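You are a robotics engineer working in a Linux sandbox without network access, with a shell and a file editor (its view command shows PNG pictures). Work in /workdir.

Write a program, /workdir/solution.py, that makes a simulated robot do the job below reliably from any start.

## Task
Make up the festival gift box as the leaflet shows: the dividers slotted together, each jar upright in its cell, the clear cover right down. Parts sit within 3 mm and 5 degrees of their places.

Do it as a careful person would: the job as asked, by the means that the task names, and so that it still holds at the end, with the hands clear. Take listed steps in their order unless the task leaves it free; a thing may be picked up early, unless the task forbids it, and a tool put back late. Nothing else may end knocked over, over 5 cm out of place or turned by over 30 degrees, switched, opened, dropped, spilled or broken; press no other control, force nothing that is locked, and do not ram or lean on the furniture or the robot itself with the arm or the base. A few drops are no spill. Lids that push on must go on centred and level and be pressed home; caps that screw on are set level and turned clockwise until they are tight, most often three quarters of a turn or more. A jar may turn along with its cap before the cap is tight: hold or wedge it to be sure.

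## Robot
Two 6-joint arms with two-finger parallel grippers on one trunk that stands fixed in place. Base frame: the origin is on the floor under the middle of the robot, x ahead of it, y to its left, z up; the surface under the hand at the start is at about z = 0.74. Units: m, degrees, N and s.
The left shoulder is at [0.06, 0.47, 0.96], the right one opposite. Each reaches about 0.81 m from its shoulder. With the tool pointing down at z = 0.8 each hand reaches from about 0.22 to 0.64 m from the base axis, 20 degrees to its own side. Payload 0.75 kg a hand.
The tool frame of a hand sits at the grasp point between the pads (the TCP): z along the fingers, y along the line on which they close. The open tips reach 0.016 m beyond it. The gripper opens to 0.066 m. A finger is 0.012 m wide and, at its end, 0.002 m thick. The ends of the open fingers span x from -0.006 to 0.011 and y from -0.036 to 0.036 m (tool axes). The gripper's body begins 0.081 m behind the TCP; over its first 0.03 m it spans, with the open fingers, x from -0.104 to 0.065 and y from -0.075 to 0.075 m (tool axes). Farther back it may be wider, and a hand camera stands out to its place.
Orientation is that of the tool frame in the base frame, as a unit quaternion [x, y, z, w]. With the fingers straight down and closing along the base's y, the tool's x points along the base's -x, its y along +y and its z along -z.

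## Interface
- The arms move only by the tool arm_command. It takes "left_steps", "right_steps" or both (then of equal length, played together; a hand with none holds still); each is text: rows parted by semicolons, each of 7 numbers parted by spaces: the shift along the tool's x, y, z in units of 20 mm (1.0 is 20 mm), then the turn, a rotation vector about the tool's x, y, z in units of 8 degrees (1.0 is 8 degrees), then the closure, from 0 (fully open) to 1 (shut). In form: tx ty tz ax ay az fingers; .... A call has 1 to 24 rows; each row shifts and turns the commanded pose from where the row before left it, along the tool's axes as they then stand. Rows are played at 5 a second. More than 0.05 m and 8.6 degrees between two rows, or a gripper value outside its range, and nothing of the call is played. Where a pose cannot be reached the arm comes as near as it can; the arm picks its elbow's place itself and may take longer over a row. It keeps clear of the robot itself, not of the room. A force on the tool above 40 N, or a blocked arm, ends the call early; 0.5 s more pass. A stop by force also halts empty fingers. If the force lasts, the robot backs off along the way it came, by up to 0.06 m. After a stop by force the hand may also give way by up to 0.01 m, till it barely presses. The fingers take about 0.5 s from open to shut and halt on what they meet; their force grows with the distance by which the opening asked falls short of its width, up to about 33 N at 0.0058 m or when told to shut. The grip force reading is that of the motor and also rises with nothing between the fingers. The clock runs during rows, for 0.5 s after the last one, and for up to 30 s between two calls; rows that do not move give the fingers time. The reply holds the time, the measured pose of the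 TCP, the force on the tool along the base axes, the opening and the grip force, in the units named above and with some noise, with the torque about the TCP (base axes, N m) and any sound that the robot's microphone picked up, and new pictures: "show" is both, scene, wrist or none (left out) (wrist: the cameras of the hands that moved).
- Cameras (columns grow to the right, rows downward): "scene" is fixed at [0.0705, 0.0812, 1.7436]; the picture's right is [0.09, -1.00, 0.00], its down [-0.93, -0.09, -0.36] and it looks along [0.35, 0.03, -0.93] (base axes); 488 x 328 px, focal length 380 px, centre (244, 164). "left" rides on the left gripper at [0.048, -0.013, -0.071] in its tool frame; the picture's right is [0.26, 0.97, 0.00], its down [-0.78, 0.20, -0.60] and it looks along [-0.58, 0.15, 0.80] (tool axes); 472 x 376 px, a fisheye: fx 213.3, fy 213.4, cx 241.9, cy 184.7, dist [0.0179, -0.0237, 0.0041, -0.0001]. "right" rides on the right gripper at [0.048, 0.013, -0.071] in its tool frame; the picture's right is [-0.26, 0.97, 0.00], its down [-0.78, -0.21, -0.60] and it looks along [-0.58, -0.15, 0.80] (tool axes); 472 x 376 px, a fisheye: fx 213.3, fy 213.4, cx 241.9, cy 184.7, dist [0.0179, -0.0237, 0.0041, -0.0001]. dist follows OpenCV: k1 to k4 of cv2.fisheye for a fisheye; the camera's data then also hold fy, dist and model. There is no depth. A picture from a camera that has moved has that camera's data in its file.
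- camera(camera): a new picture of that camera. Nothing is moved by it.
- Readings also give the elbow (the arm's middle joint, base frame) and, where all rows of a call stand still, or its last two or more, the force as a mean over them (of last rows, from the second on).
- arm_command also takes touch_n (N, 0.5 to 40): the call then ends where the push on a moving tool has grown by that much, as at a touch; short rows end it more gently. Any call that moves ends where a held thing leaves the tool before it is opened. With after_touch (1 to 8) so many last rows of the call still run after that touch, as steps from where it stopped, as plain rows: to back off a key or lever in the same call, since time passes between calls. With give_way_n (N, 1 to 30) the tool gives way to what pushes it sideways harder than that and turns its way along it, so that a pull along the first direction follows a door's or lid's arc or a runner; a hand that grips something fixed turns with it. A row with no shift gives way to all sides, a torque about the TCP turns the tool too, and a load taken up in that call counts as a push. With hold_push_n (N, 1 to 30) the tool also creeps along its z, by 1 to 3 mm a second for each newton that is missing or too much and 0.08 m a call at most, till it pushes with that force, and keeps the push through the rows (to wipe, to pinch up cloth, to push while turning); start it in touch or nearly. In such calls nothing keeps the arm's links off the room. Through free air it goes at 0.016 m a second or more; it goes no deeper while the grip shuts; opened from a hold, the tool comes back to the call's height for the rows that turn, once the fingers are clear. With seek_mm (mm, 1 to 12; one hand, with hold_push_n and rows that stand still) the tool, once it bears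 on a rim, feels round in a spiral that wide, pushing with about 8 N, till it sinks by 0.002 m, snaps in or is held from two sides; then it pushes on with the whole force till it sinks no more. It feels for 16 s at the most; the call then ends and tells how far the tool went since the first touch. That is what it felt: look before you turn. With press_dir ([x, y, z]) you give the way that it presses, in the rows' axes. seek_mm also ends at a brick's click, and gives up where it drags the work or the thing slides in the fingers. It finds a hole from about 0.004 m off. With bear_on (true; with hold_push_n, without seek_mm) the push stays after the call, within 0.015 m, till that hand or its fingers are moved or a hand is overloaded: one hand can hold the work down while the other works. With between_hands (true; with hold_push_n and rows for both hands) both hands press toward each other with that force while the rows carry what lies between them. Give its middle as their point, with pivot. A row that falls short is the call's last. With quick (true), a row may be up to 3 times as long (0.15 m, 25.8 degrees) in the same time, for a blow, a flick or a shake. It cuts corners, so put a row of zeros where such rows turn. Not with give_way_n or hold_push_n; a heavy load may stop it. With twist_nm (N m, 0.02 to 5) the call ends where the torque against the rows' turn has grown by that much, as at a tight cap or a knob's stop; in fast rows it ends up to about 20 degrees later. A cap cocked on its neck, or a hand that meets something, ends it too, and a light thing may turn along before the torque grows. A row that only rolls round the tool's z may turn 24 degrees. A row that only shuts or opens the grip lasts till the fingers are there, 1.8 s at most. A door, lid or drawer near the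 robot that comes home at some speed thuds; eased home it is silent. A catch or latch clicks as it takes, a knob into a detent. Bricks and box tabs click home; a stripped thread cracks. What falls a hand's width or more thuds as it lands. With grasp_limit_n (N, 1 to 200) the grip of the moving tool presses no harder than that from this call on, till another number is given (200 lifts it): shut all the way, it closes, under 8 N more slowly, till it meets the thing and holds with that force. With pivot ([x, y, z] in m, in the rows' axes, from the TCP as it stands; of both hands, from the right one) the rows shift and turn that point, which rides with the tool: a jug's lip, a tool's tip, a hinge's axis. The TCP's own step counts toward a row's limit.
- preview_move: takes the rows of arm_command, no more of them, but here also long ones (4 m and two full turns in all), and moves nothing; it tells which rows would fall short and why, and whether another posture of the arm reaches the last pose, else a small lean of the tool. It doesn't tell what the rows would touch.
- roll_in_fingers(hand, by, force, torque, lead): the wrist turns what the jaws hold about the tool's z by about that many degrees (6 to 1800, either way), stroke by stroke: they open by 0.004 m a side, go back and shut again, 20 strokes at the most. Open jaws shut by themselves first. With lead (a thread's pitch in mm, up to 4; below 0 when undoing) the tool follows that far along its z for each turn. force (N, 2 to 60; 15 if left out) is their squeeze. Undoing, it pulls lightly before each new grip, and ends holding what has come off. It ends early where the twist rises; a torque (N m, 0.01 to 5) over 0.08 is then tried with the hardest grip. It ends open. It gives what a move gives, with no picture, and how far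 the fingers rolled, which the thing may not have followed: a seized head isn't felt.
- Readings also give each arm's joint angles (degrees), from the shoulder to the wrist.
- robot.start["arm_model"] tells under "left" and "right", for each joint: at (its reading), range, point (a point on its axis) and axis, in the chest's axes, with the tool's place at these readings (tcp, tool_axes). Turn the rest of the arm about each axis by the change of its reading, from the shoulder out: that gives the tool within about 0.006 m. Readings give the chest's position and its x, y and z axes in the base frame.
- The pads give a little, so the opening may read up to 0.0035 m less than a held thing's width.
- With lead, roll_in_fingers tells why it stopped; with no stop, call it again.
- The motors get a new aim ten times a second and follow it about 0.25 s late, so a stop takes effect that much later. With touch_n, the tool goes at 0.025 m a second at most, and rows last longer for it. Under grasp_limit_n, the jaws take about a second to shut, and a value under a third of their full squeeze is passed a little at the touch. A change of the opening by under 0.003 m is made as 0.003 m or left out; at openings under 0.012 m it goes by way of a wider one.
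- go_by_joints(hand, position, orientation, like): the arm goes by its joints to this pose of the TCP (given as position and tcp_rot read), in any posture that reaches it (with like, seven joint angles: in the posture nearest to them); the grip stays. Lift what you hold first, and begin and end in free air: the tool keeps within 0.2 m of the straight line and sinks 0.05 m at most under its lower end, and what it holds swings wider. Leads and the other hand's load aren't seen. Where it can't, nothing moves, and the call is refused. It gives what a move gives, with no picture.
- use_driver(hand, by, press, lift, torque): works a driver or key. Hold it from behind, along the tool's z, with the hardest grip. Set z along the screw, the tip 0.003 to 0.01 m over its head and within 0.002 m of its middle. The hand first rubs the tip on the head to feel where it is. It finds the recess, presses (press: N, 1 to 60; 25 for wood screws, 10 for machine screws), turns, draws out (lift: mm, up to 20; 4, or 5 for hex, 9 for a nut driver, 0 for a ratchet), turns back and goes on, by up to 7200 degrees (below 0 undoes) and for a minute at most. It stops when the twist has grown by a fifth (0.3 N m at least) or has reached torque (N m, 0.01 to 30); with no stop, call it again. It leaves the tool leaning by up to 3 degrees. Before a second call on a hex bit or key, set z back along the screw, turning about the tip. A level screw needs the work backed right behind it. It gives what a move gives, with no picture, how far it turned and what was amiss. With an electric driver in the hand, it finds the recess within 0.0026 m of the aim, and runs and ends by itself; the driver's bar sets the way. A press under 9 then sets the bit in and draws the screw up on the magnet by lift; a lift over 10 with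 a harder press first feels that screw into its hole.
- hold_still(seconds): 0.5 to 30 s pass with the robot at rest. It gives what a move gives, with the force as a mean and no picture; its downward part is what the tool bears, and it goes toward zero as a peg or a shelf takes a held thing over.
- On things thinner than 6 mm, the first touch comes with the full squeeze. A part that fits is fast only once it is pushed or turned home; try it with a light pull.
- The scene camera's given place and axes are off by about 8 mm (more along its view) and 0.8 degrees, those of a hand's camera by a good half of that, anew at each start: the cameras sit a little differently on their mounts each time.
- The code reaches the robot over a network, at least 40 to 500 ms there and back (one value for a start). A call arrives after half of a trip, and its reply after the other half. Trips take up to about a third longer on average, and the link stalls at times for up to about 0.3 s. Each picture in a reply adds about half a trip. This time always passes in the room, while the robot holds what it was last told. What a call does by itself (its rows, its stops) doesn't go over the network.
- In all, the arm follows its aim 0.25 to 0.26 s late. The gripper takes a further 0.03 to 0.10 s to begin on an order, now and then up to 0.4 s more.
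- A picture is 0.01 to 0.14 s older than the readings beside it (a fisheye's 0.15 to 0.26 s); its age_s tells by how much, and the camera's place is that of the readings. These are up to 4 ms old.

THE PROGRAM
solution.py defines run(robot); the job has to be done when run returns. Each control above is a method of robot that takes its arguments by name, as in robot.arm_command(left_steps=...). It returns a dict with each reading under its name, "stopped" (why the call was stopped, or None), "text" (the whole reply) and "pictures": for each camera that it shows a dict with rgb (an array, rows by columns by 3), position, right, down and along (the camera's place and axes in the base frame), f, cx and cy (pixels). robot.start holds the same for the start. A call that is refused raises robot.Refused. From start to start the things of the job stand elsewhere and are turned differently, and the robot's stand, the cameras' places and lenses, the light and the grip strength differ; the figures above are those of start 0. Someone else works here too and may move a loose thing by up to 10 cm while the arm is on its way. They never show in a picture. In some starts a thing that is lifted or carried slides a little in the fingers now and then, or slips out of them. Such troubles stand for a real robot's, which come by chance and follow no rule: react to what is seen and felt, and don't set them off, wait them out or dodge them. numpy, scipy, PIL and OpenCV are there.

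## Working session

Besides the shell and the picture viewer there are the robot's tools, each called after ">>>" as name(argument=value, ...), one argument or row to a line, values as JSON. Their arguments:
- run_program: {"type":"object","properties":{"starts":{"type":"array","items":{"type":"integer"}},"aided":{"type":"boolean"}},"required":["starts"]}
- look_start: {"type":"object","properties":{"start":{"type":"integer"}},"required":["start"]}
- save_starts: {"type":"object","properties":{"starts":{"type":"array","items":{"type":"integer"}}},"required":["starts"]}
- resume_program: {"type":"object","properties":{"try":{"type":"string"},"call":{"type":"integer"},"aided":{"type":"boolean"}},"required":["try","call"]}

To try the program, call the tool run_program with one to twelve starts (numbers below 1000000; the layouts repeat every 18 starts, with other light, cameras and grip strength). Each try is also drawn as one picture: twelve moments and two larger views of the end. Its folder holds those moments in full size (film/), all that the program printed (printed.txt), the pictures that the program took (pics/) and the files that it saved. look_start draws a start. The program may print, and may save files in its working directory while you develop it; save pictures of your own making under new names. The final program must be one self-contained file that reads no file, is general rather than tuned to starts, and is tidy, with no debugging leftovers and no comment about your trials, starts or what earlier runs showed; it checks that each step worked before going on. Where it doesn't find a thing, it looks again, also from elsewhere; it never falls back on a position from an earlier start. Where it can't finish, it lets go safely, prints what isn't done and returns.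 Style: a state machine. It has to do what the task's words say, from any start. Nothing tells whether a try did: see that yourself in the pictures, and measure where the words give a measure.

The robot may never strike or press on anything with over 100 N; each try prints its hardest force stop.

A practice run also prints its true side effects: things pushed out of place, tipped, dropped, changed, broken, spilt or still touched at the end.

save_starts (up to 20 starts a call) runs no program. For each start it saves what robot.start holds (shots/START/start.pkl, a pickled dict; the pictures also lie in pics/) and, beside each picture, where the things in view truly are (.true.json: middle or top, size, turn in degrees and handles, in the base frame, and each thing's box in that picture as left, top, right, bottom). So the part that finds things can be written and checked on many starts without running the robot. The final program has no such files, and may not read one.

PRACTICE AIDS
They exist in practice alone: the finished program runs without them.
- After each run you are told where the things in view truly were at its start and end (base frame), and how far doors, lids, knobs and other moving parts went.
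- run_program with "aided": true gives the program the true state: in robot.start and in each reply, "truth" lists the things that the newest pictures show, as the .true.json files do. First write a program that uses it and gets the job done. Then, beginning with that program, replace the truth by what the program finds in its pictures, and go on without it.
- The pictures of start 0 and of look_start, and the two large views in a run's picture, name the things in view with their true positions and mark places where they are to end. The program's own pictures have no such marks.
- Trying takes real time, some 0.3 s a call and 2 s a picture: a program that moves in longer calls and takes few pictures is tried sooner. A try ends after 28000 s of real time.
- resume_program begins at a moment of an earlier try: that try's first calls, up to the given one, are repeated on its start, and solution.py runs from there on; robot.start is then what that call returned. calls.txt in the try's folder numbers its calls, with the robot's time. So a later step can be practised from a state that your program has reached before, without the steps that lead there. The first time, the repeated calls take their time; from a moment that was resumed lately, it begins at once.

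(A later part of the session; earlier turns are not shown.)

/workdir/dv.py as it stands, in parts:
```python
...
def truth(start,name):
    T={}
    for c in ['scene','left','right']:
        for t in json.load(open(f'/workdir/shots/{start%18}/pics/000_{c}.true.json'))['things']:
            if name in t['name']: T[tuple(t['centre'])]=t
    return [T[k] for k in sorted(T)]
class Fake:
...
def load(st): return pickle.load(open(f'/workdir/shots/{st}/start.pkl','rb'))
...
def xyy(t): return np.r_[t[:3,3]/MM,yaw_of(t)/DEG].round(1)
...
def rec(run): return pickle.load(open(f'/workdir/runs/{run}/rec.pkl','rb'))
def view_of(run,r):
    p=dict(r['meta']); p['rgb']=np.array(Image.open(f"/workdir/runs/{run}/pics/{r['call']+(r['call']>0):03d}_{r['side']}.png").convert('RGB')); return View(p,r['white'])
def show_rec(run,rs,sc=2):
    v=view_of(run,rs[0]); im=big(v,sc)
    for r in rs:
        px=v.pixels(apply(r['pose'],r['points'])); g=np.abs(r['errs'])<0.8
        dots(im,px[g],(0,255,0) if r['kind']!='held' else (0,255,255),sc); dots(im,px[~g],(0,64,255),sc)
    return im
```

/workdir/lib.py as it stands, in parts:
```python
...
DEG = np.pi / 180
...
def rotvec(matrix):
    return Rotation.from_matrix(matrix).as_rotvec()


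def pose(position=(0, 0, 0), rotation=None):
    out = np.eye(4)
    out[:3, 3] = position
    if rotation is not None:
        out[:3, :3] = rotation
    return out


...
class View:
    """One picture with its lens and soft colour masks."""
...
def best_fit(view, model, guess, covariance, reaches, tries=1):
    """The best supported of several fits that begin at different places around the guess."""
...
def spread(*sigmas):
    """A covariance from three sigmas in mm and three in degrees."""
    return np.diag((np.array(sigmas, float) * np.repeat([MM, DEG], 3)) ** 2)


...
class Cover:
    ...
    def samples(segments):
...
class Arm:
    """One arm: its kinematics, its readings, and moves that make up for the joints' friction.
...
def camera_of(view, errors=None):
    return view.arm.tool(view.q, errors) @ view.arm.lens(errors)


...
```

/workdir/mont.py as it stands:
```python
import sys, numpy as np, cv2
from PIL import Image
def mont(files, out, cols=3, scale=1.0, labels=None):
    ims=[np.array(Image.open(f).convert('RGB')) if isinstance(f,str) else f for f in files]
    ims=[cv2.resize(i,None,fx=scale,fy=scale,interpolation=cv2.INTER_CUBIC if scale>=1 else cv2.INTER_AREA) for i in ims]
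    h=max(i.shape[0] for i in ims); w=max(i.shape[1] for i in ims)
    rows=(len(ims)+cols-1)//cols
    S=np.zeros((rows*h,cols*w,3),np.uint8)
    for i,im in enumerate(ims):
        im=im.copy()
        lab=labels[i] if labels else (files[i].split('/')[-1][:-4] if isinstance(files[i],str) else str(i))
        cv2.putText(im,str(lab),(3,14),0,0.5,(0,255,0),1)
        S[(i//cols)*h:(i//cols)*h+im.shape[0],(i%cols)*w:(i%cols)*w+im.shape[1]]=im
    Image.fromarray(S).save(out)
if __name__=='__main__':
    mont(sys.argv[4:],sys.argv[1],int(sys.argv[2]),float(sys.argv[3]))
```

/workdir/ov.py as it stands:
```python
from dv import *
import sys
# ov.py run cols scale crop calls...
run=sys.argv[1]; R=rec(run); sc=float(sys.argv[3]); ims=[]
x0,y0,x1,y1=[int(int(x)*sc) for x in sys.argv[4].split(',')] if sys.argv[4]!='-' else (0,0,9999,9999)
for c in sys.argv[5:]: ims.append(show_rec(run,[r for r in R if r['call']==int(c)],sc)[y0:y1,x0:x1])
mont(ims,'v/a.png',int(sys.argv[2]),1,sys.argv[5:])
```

View /workdir/runs/011_start4/film.png

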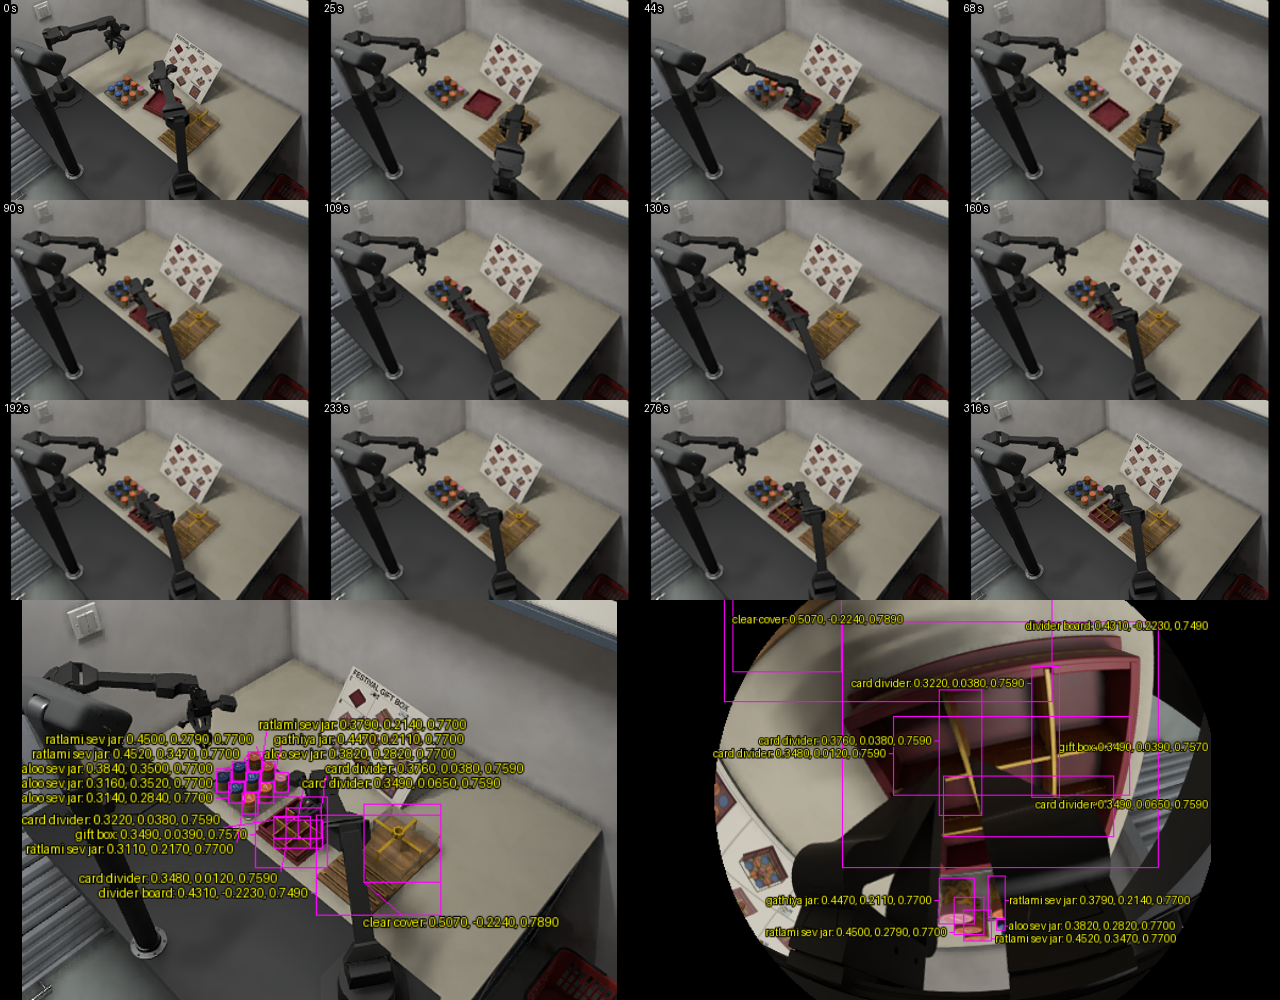

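View /workdir/runs/011_start0/film.png

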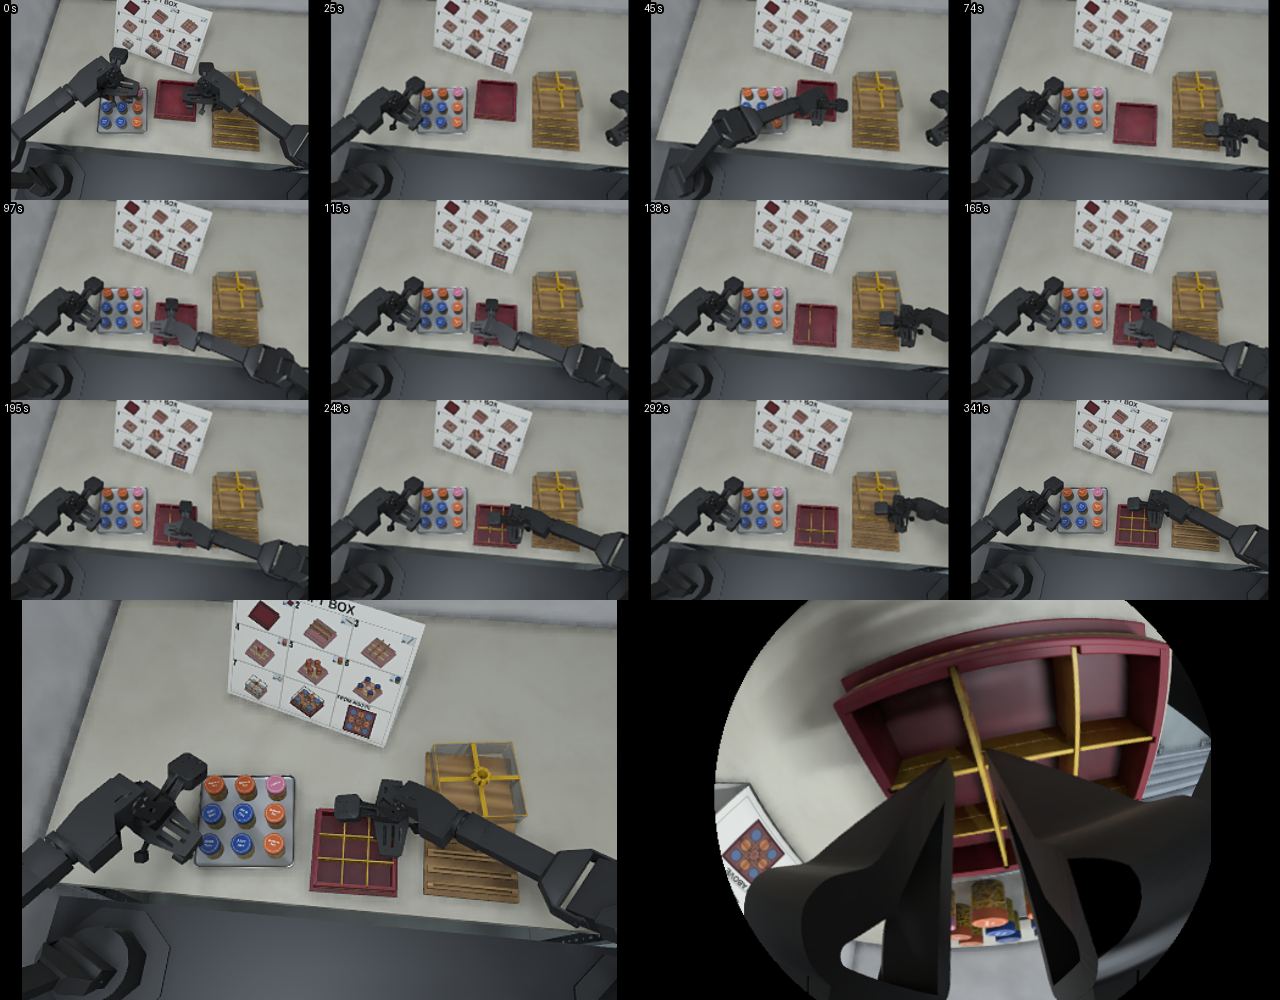

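```bash
cd /workdir && grep -E "state|corners|STOP|TEXT|CRASH|grip|goal|pinch" runs/011_start4/log.txt | tail -28 | cut -c1-150; echo; grep -E "state|corners|STOP|TEXT|CRASH|grip|goal|pinch|cover" runs/011_start0/log.txt | cut -c1-150; python3 ov.py 011_start4 3 1.5 60,0,420,300 35 40 51 58 62 66
```

```text
97 184 corners [-0.63  0.01 23.3  -0.64 -0.15 24.95] [ 0.1   0.04 22.71  0.09  0.27 25.07]
99 186 corners [-0.42 -0.55 15.9  -0.42 -0.29 15.59] [ 0.75 -0.68 15.67  0.75 -0.1  16.31]
101 189 corners [ 0.57  0.21 10.69  0.57  0.58 10.95] [ 0.99 -0.34 10.6   0.98  0.53 10.82]
103 192 corners [-0.17  0.04  5.81 -0.17  0.67  6.  ] [ 0.38 -0.78  5.03  0.37  0.25  6.64]
105 194 corners [ 0.26 -0.37  1.    0.26  0.34  0.95] [ 1.36 -0.33  1.44  1.36  0.69  0.34]
108 198 state fetch_divider
116 213 grip 1.9 6.0
117 215 state seat_divider
119 221 corners [-0.5  -1.14 65.44 -0.5  -2.16 64.22] [ 0.34 -1.11 64.2   0.33 -2.52 63.84]
123 227 corners [ 1.82 -0.24 38.07  1.69 -0.07 44.61] [ 1.79 -0.39 37.93  1.65 -0.29 44.67]
126 231 corners [ 0.36  0.03 25.1   0.12 -0.07 34.01] [ 0.38 -0.21 24.97  0.14 -0.26 33.96]
129 236 corners [-0.13  0.43 22.64 -0.14  0.73 24.49] [ 0.6   0.22 22.9   0.6   0.52 24.34]
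131 238 corners [ 0.39 -0.35 15.98  0.39  0.48 16.02] [ 0.56 -0.63 16.44  0.56  0.17 16.14]
133 241 corners [0.31 0.36 9.37 0.31 0.66 9.18] [0.42 0.24 9.15 0.42 0.78 9.2 ]
135 243 corners [0.14 0.14 3.45 0.14 0.11 3.08] [ 0.24 -0.05  3.28  0.24 -0.06  3.45]
137 245 corners [ 0.1  -0.29 -0.76  0.1   0.27 -0.34] [-1.91 -0.25 -1.02 -1.91  0.36 -0.38]
140 249 state fetch_divider
151 269 grip 1.9 6.0
152 271 state seat_divider
154 276 corners [-1.83 -1.73 63.11 -1.84 -2.17 61.62] [-1.33 -1.39 62.6  -1.33 -1.92 61.74]
158 282 corners [ 0.69  0.1  37.82  0.58  0.19 43.71] [ 0.24  0.34 36.88  0.12  0.01 43.35]
165 294 corners [ 0.7  -0.01 25.97  0.45  0.05 35.01] [ 0.85 -0.27 25.84  0.58 -0.03 35.23]
170 301 corners [-0.59  0.26 23.3  -0.6  -0.08 25.11] [ 0.05  0.05 23.44  0.04  0.12 25.13]
172 304 corners [-0.69  0.26 16.71 -0.69 -0.28 16.62] [-0.46  0.4  16.9  -0.46 -0.22 16.75]
174 306 corners [ 0.88 -0.78  8.9   0.88 -0.35  8.96] [ 0.99 -0.26  8.56  0.98  0.06  9.14]
176 309 corners [-0.21 -0.23  3.19 -0.21 -0.01  3.12] [ 0.29 -0.21  3.05  0.29  0.05  2.85]
178 311 corners [ 0.75 -0.23 -1.11  0.75 -0.07 -0.38] [ 2.04  0.04  0.89  2.03  0.09 -0.72]
181 315 state fetch_divider

0 0 state survey
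3 9 cover r Cover: sh 0.40 sup 113 sur 0.5 [ 1.59 -0.86 -3.17 -0.98  0.23  0.7 ] [ 504.2 -225.7  746.8    6.7]
14 39 state pull_box
14 39 goal [345.9  38.  740.    0. ] 9.45 39.89
21 49 pinch 7.6
26 62 state pull_box
26 62 goal [345.9  38.  740.    0. ] 9.45 10.76
26 62 state fetch_divider
35 82 grip 1.9 7.0
36 84 state seat_divider
39 92 corners [ 1.88 -2.65 60.2   1.86 -3.79 62.09] [ 4.13 -2.92 60.    4.09 -3.64 63.15]
41 94 corners [ 0.94  0.72 37.58  0.84 -0.07 43.36] [ 0.82  0.23 37.38  0.7  -0.92 43.58]
48 106 corners [ 0.25 -0.78 24.85 -0.   -0.98 33.88] [ 0.85 -0.51 24.4   0.54 -0.65 34.51]
55 117 corners [-1.25  0.86 23.25 -1.26  1.19 25.46] [ 1.36  0.16 22.89  1.36  0.84 24.07]
57 120 corners [-0.29  0.8  17.31 -0.29  0.17 17.23] [ 0.8   0.02 17.91  0.8  -0.15 17.18]
59 122 corners [ 0.4  -0.96  7.22  0.4  -1.    7.26] [ 1.07 -0.75  6.63  1.07 -0.52  6.54]
61 125 corners [ 0.6  -1.16  2.47  0.6  -1.01  2.39] [ 0.63 -0.33  2.73  0.63 -0.34  2.55]
63 127 corners [ 0.41  0.27 -1.39  0.4   0.2  -0.82] [ 2.37  0.06 -2.22  2.36 -0.42 -2.42]
66 132 state fetch_divider
77 152 grip 1.9 6.0
78 155 state seat_divider
81 162 corners [ 4.6  -1.06 61.9   4.56 -2.23 65.25] [ 5.78 -1.5  61.94  5.7  -2.1  66.91]
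84 167 corners [-0.12 -0.94 37.44 -0.23 -1.27 43.49] [ 0.25 -0.71 36.43  0.07 -1.1  44.04]
91 178 corners [ 0.73  0.07 26.48  0.49 -0.16 35.24] [ 0.78 -0.33 26.53  0.55 -0.74 35.  ]
98 189 corners [-0.41 -0.45 24.98 -0.42  0.11 26.83] [ 0.78 -0.31 25.47  0.77  0.14 26.24]
100 192 corners [ 0.42 -0.62 16.19  0.42 -0.9  16.03] [ 0.69 -0.4  15.74  0.69 -0.48 15.83]
102 195 corners [ 0.09 -1.    9.59  0.09 -0.82  9.76] [ 0.93 -0.7   9.39  0.92 -0.42 10.32]
104 197 corners [ 0.   -1.27  2.56  0.   -1.01  1.77] [ 1.02 -0.61  2.19  1.02 -0.18  1.5 ]
106 200 corners [ 0.96 -1.46 -1.06  0.96 -0.82 -0.31] [ 2.64 -1.09 -1.7   2.64 -0.85 -0.69]
109 205 state fetch_divider
117 220 grip 1.9 6.0
118 223 state seat_divider
120 228 corners [-2.9  -2.48 64.02 -2.93 -4.26 61.4 ] [-2.53 -2.63 64.94 -2.56 -4.88 63.05]
126 238 corners [ 1.04  0.39 39.2   0.92  0.76 45.39] [ 1.45  0.56 39.52  1.37  1.11 44.86]
132 248 corners [-0.31  0.9  24.05 -0.54  0.81 32.72] [ 0.14  0.28 23.58 -0.1   0.52 32.4 ]
137 256 corners [-1.14  0.44 22.87 -1.15  0.36 24.46] [ 0.37  0.31 22.68  0.36 -0.06 24.84]
139 258 corners [-0.12 -0.01 16.31 -0.12 -0.26 16.05] [ 1.03  0.01 15.64  1.03 -0.56 16.16]
141 261 corners [-0.13  0.56 10.17 -0.13  0.21 10.24] [ 0.61  0.46  9.14  0.6  -0.21 10.58]
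143 263 corners [ 0.04  0.36  4.54  0.03 -0.18  4.53] [ 0.89  0.23  4.74  0.89 -0.15  4.36]
145 266 corners [0.15 0.21 0.13 0.15 0.05 0.72] [ 1.72 -0.18  0.41  1.72 -0.19 -0.37]
148 270 state fetch_divider
160 292 grip 1.9 6.0
161 294 state seat_divider
163 300 corners [-2.16 -3.75 63.54 -2.19 -5.77 61.14] [-1.22 -4.13 65.26 -1.25 -5.89 62.84]
165 303 corners [ 0.3   0.25 37.69  0.19  0.73 43.77] [ 0.1   0.49 36.87  0.01  0.69 42.35]
172 314 corners [ 0.77  0.98 25.93  0.5   0.88 35.21] [ 0.74  0.95 26.09  0.47  0.69 35.51]
179 326 corners [-0.91 -0.6  24.07 -0.93 -0.71 26.39] [ 0.92 -0.34 23.38  0.88 -0.22 26.86]
181 328 corners [-0.08 -0.05 18.3  -0.08  0.42 18.87] [ 0.76  0.02 17.54  0.75  0.65 18.93]
183 331 corners [ 0.84 -0.78  9.49  0.84 -0.25  9.67] [ 1.09 -0.55  8.66  1.09 -0.31  9.8 ]
185 333 corners [ 0.73 -0.69  3.23  0.73 -0.56  3.84] [ 0.77 -0.34  3.33  0.77 -0.25  3.3 ]
187 336 corners [ 0.34 -0.38  0.08  0.34 -0.31  0.3 ] [ 0.68 -0.48 -0.07  0.68 -0.08 -0.13]
190 341 state fetch_dividerTraceback (most recent call last):
  File "/workdir/ov.py", line 6, in <module>
    for c in sys.argv[5:]: ims.append(show_rec(run,[r for r in R if r['call']==int(c)],sc)[y0:y1,x0:x1])
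                                      ~~~~~~~~^^^^^^^^^^^^^^^^^^^^^^^^^^^^^^^^^^^^^^^^^^^^
  File "/workdir/dv.py", line 37, in show_rec
    v=view_of(run,rs[0]); im=big(v,sc)
  File "/workdir/dv.py", line 35, in view_of
    p=dict(r['meta']); p['rgb']=np.array(Image.open(f"/workdir/runs/{run}/pics/{r['call']+(r['call']>0):03d}_{r['side']}.png").convert('RGB')); return View(p,r['white'])
                                         ~~~~~~~~~~^^^^^^^^^^^^^^^^^^^^^^^^^^^^^^^^^^^^^^^^^^^^^^^^^^^^^^^^^^^^^^^^^^^^^^^^^^^
    fp = builtins.open(filename, "rb")
FileNotFoundError: [Errno 2] No such file or directory: '/workdir/runs/011_start4/pics/036_right.png'
```

View /workdir/v/a.png

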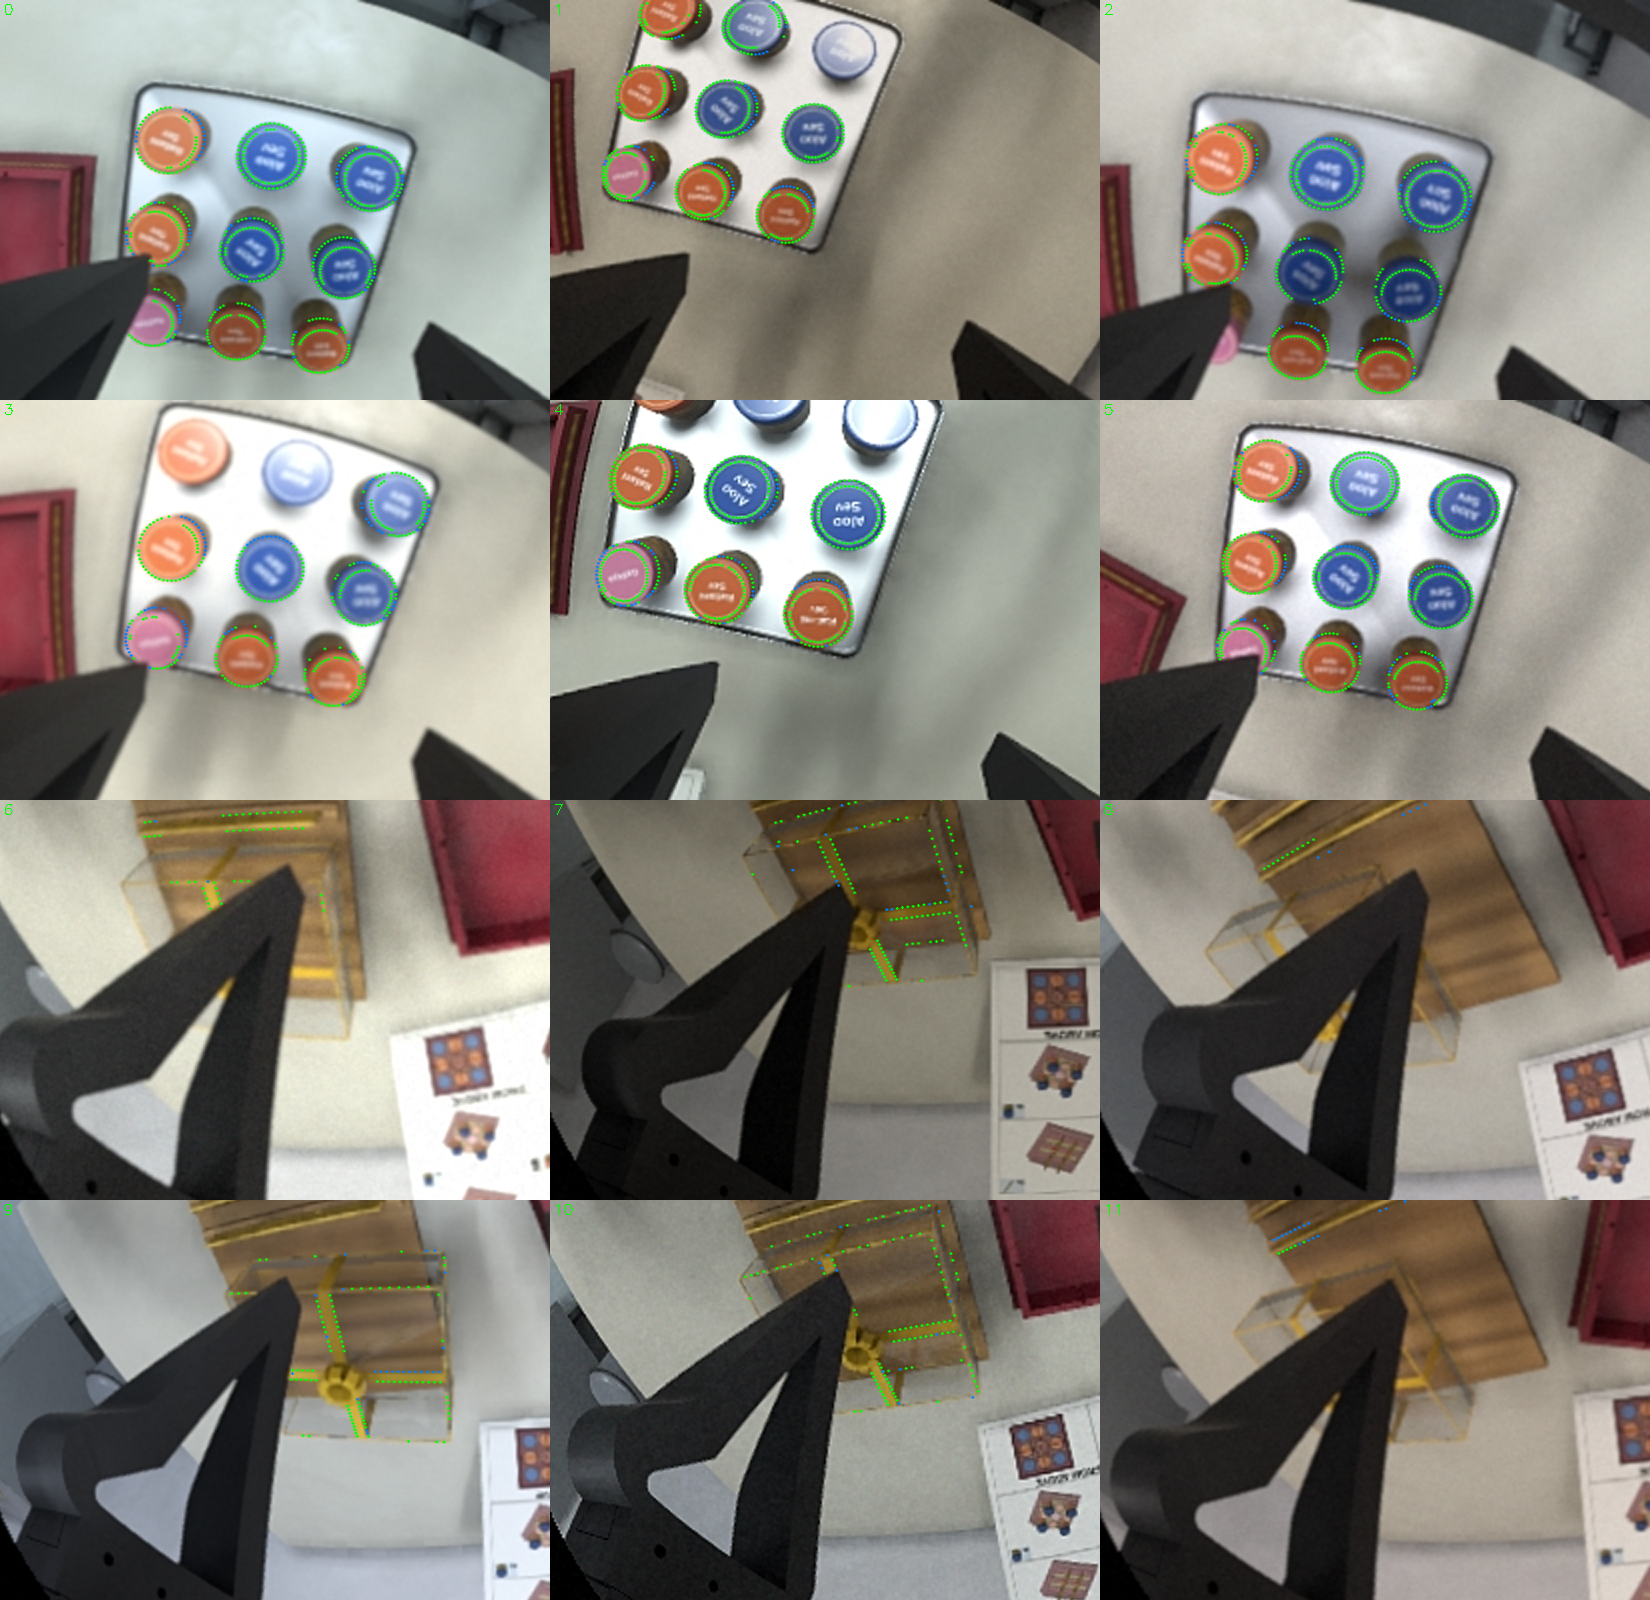

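```bash
cd /workdir && ls runs/011_start4/pics/*.png | xargs -n1 basename | tr '\n' ' ' | cut -c1-700; echo; grep camera runs/011_start4/calls.txt | cut -d' ' -f1 | tr '\n' ' '
```

```text
000_left.png 000_right.png 000_scene.png 004_right.png 007_right.png 009_right.png 013_left.png 016_left.png 019_left.png 021_left.png 024_left.png 026_left.png 034_left.png 040_right.png 042_right.png 046_right.png 052_right.png 057_right.png 066_right.png 074_right.png 077_right.png 079_right.png 081_right.png 084_right.png 087_right.png 092_right.png 095_right.png 098_right.png 104_right.png 108_right.png 116_right.png 120_right.png 122_right.png 124_right.png 127_right.png 129_right.png 132_right.png 136_right.png 138_right.png 140_right.png 145_right.png 149_right.png 152_right.png 156_right.png 158_right.png 160_right.png 162_right.png 164_right.png 168_right.png 170_right.png 173_righ

3 5 7 10 12 14 16 18 20 26 30 32 35 40 44 51 58 60 62 64 66 69 73 76 78 83 87 94 97 99 101 103 105 108 111 113 115 119 123 126 129 131 133 135 137 140 142 145 150 154 158 165 170 172 174 176 178 181 
```

```bash
cd /workdir && python3 - <<'E'
p='dv.py'; s=open(p).read()
a=s.index('def view_of'); b=s.index('def show_rec')
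s=s[:a]+'''def pic_file(run,call,side):
    if call==0: return f'/workdir/runs/{run}/pics/000_{side}.png'
    calls=[int(l.split()[0]) for l in open(f'/workdir/runs/{run}/calls.txt') if 'camera' in l]
    files=sorted((f for f in glob.glob(f'/workdir/runs/{run}/pics/*.png') if '/000_' not in f),key=lambda f:int(f.split('/')[-1].split('_')[0]))
    return files[calls.index(call)]
def view_of(run,r):
    p=dict(r['meta']); p['rgb']=np.array(Image.open(pic_file(run,r['call'],r['side'])).convert('RGB')); return View(p,r['white'])
'''+s[b:]
open(p,'w').write(s)
E
python3 ov.py 011_start4 3 1.4 50,0,430,330 3 35 40 51 58 66
```

```text
(no output)
```

View /workdir/v/a.png

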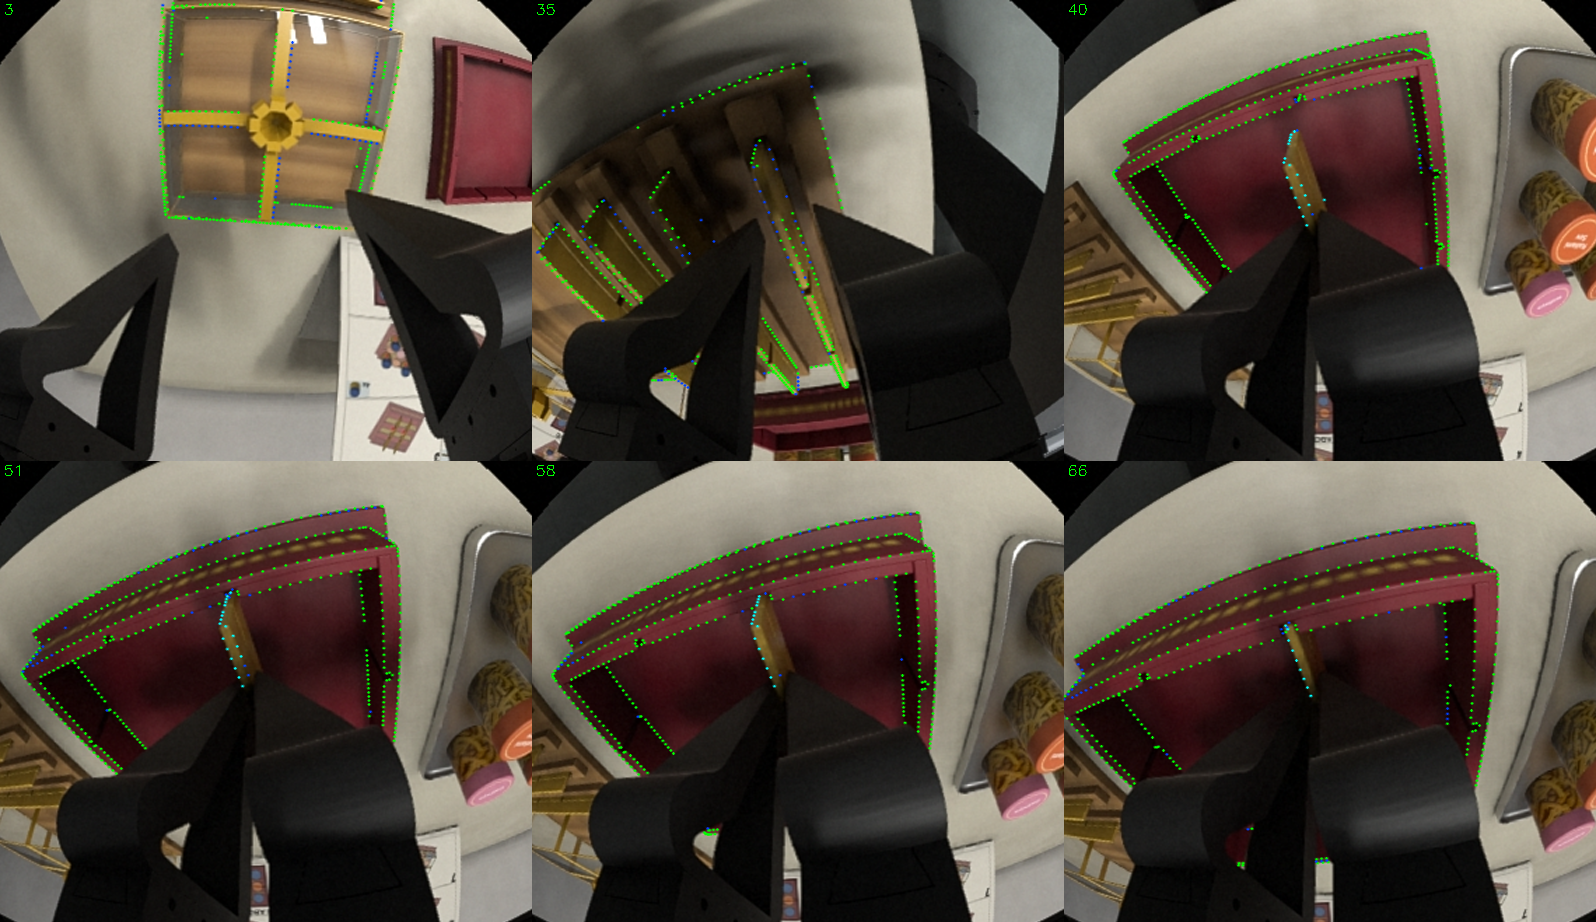

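```bash
cd /workdir && python3 - <<'E'
from dv import *
print(truth(4,'cover')); print(truth(4,'gathiya')); print(truth(4,'gift box')); print(truth(4,'divider')[0]); print(truth(4,'tray'))
ims=[]
for run in ('011_start4','011_start0'):
    im=np.array(Image.open(pic_file(run,3,'right')).convert('RGB'))[0:190,140:360]
    ims.append(cv2.resize(im,None,fx=4,fy=4,interpolation=cv2.INTER_CUBIC))
mont(ims,'v/a.png',2,1,['4','0'])
E
```

```text
[{'name': 'clear cover', 'centre': [0.504, -0.225, 0.789], 'size': [0.18, 0.18, 0.079], 'yaw': -91.0, 'tilt': 0, 'foot_top_z': [0.75, 0.829], 'box': [121, 117, 241, 220]}]
[{'name': 'gathiya jar', 'centre': [0.447, 0.211, 0.77], 'size': [0.045, 0.045, 0.052], 'yaw': -69.0, 'tilt': 0, 'foot_top_z': [0.744, 0.796], 'box': [389, 96, 426, 134]}]
[{'name': 'gift box', 'centre': [0.474, 0.037, 0.757], 'size': [0.188, 0.188, 0.035], 'yaw': -169.0, 'tilt': 0, 'foot_top_z': [0.74, 0.775], 'box': [251, 55, 371, 186]}]
{'name': 'card divider', 'centre': [0.281, -0.219, 0.764], 'size': [0.163, 0.003, 0.028], 'yaw': -91.0, 'tilt': 0, 'foot_top_z': [0.75, 0.778], 'box': [103, 42, 193, 80]}
[{'name': 'jar tray', 'centre': [0.382, 0.282, 0.746], 'size': [0.22, 0.22, 0.012], 'yaw': -92.0, 'tilt': 0, 'foot_top_z': [0.74, 0.752], 'box': [341, -18, 480, 150]}]
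```

View /workdir/v/a.png

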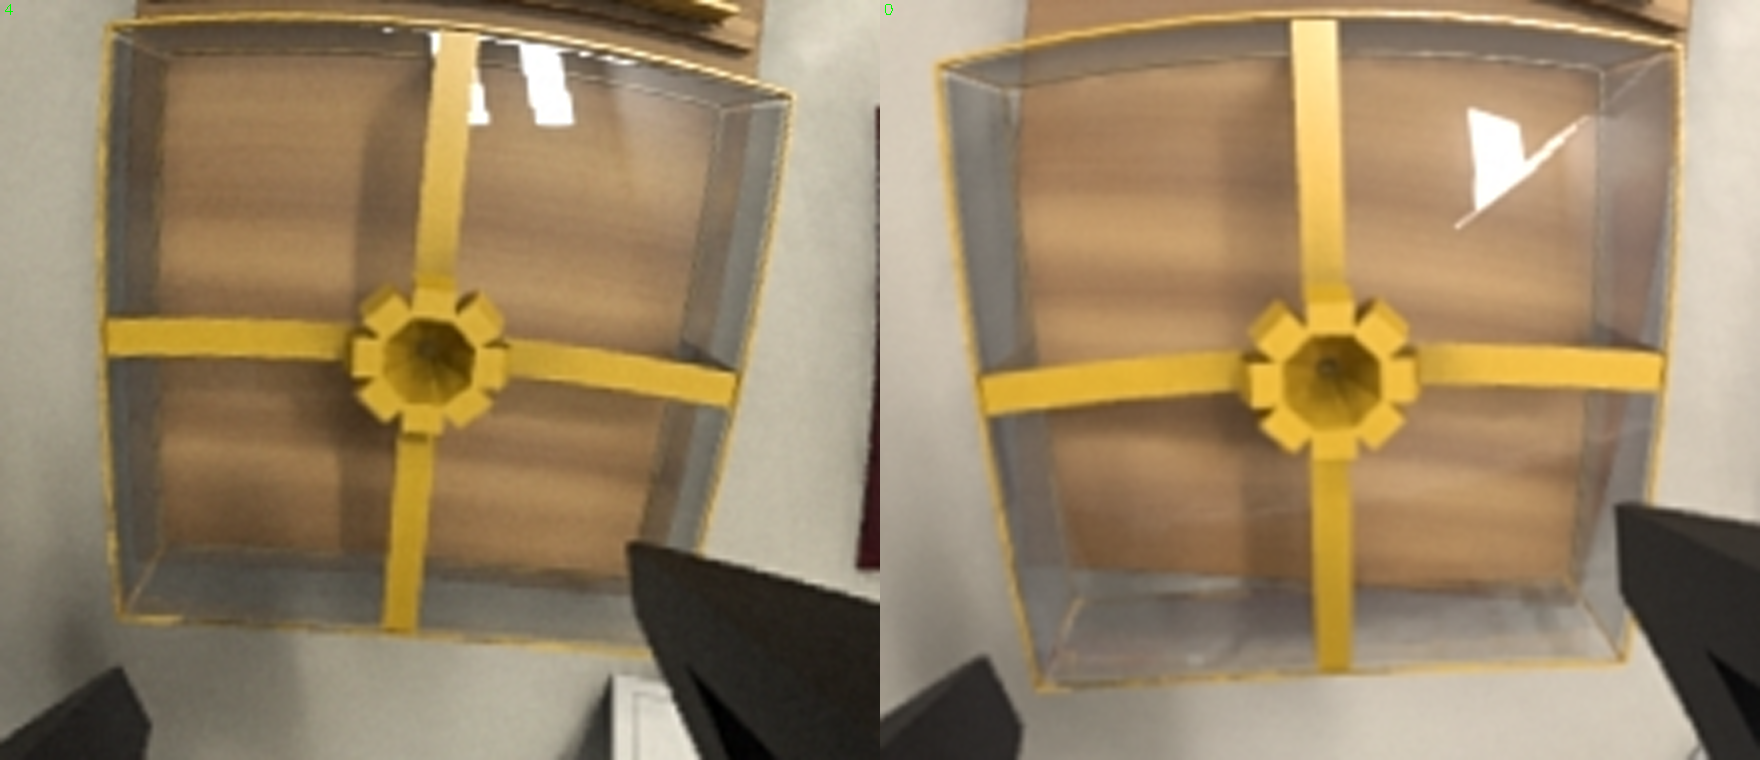

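```bash
cd /workdir && python3 - <<'E'
from dv import *
import lib
# dimension fit of the cover from the two close-ups
from scipy.optimize import minimize
for run in ('011_start4','011_start0'):
    R=rec(run); r=[x for x in R if x['kind']=='cover'][0]; v=view_of(run,r)
    errs=[x for x in R if x['side']=='right'][-1]['errors']
    arm=Arm(Fake(load(int(run.split('start')[1]))),'right')
    st=load(int(run.split('start')[1]))
    v.arm=arm; v.q=r['q']; cam=camera_of(v,errs)
    print(run,xyy(cam),xyy(r['camera']))
    class C2(Cover):
        def __init__(s,h,rr):
            s.wires=s.samples([((h,-h,0),(h,h,0),24)]); s.ribbons=s.samples([((24,-rr,0),(h,-rr,0),12),((h,rr,0),(24,rr,0),12)])
    for h,rr in ((89.5,6),(89.5,5.5),(89.5,5),(89.5,6.5)):
        g=r['pose']@pose((0,0,0.059))
        f=best_fit(v,C2(h,rr),g,spread(8,8,10,3,3,4),(12,8,5,4,3,2),6)
        print(h,rr,round(f.share,2),round(f.support),xyy(cam@f.pose),rotvec((cam@f.pose)[:3,:3])/DEG)
E
```

```text
011_start4 [ 463.9 -237.9 1037.7   93.4] [ 462.5 -236.4 1038.1   93.7]
89.5 6 0.6 112 [ 505.9 -228.5  803.1   -1.7] [-0.39  0.43 -1.72]
89.5 5.5 0.74 139 [ 505.4 -228.9  803.1   -1.6] [ 0.15 -0.02 -1.6 ]
89.5 5 0.75 142 [ 505.3 -228.9  803.2   -1.6] [ 0.27 -0.09 -1.57]
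89.5 6.5 0.54 101 [ 506.4 -228.   803.2   -1.8] [-1.22  0.87 -1.78]
011_start0 [ 468.5 -244.9 1020.7   93.7] [ 464.6 -239.  1020.5   94.2]
89.5 6 0.61 113 [ 508.9 -229.4  806.2    6.2] [-0.74  0.02  6.23]
89.5 5.5 0.76 142 [ 508.5 -230.   806.1    6.3] [ 0.05 -0.35  6.34]
89.5 5 0.79 147 [ 508.5 -230.   806.2    6.3] [ 0.09 -0.33  6.34]
89.5 6.5 0.55 103 [ 509.4 -228.8  806.4    6.1] [-1.62  0.36  6.12]
```

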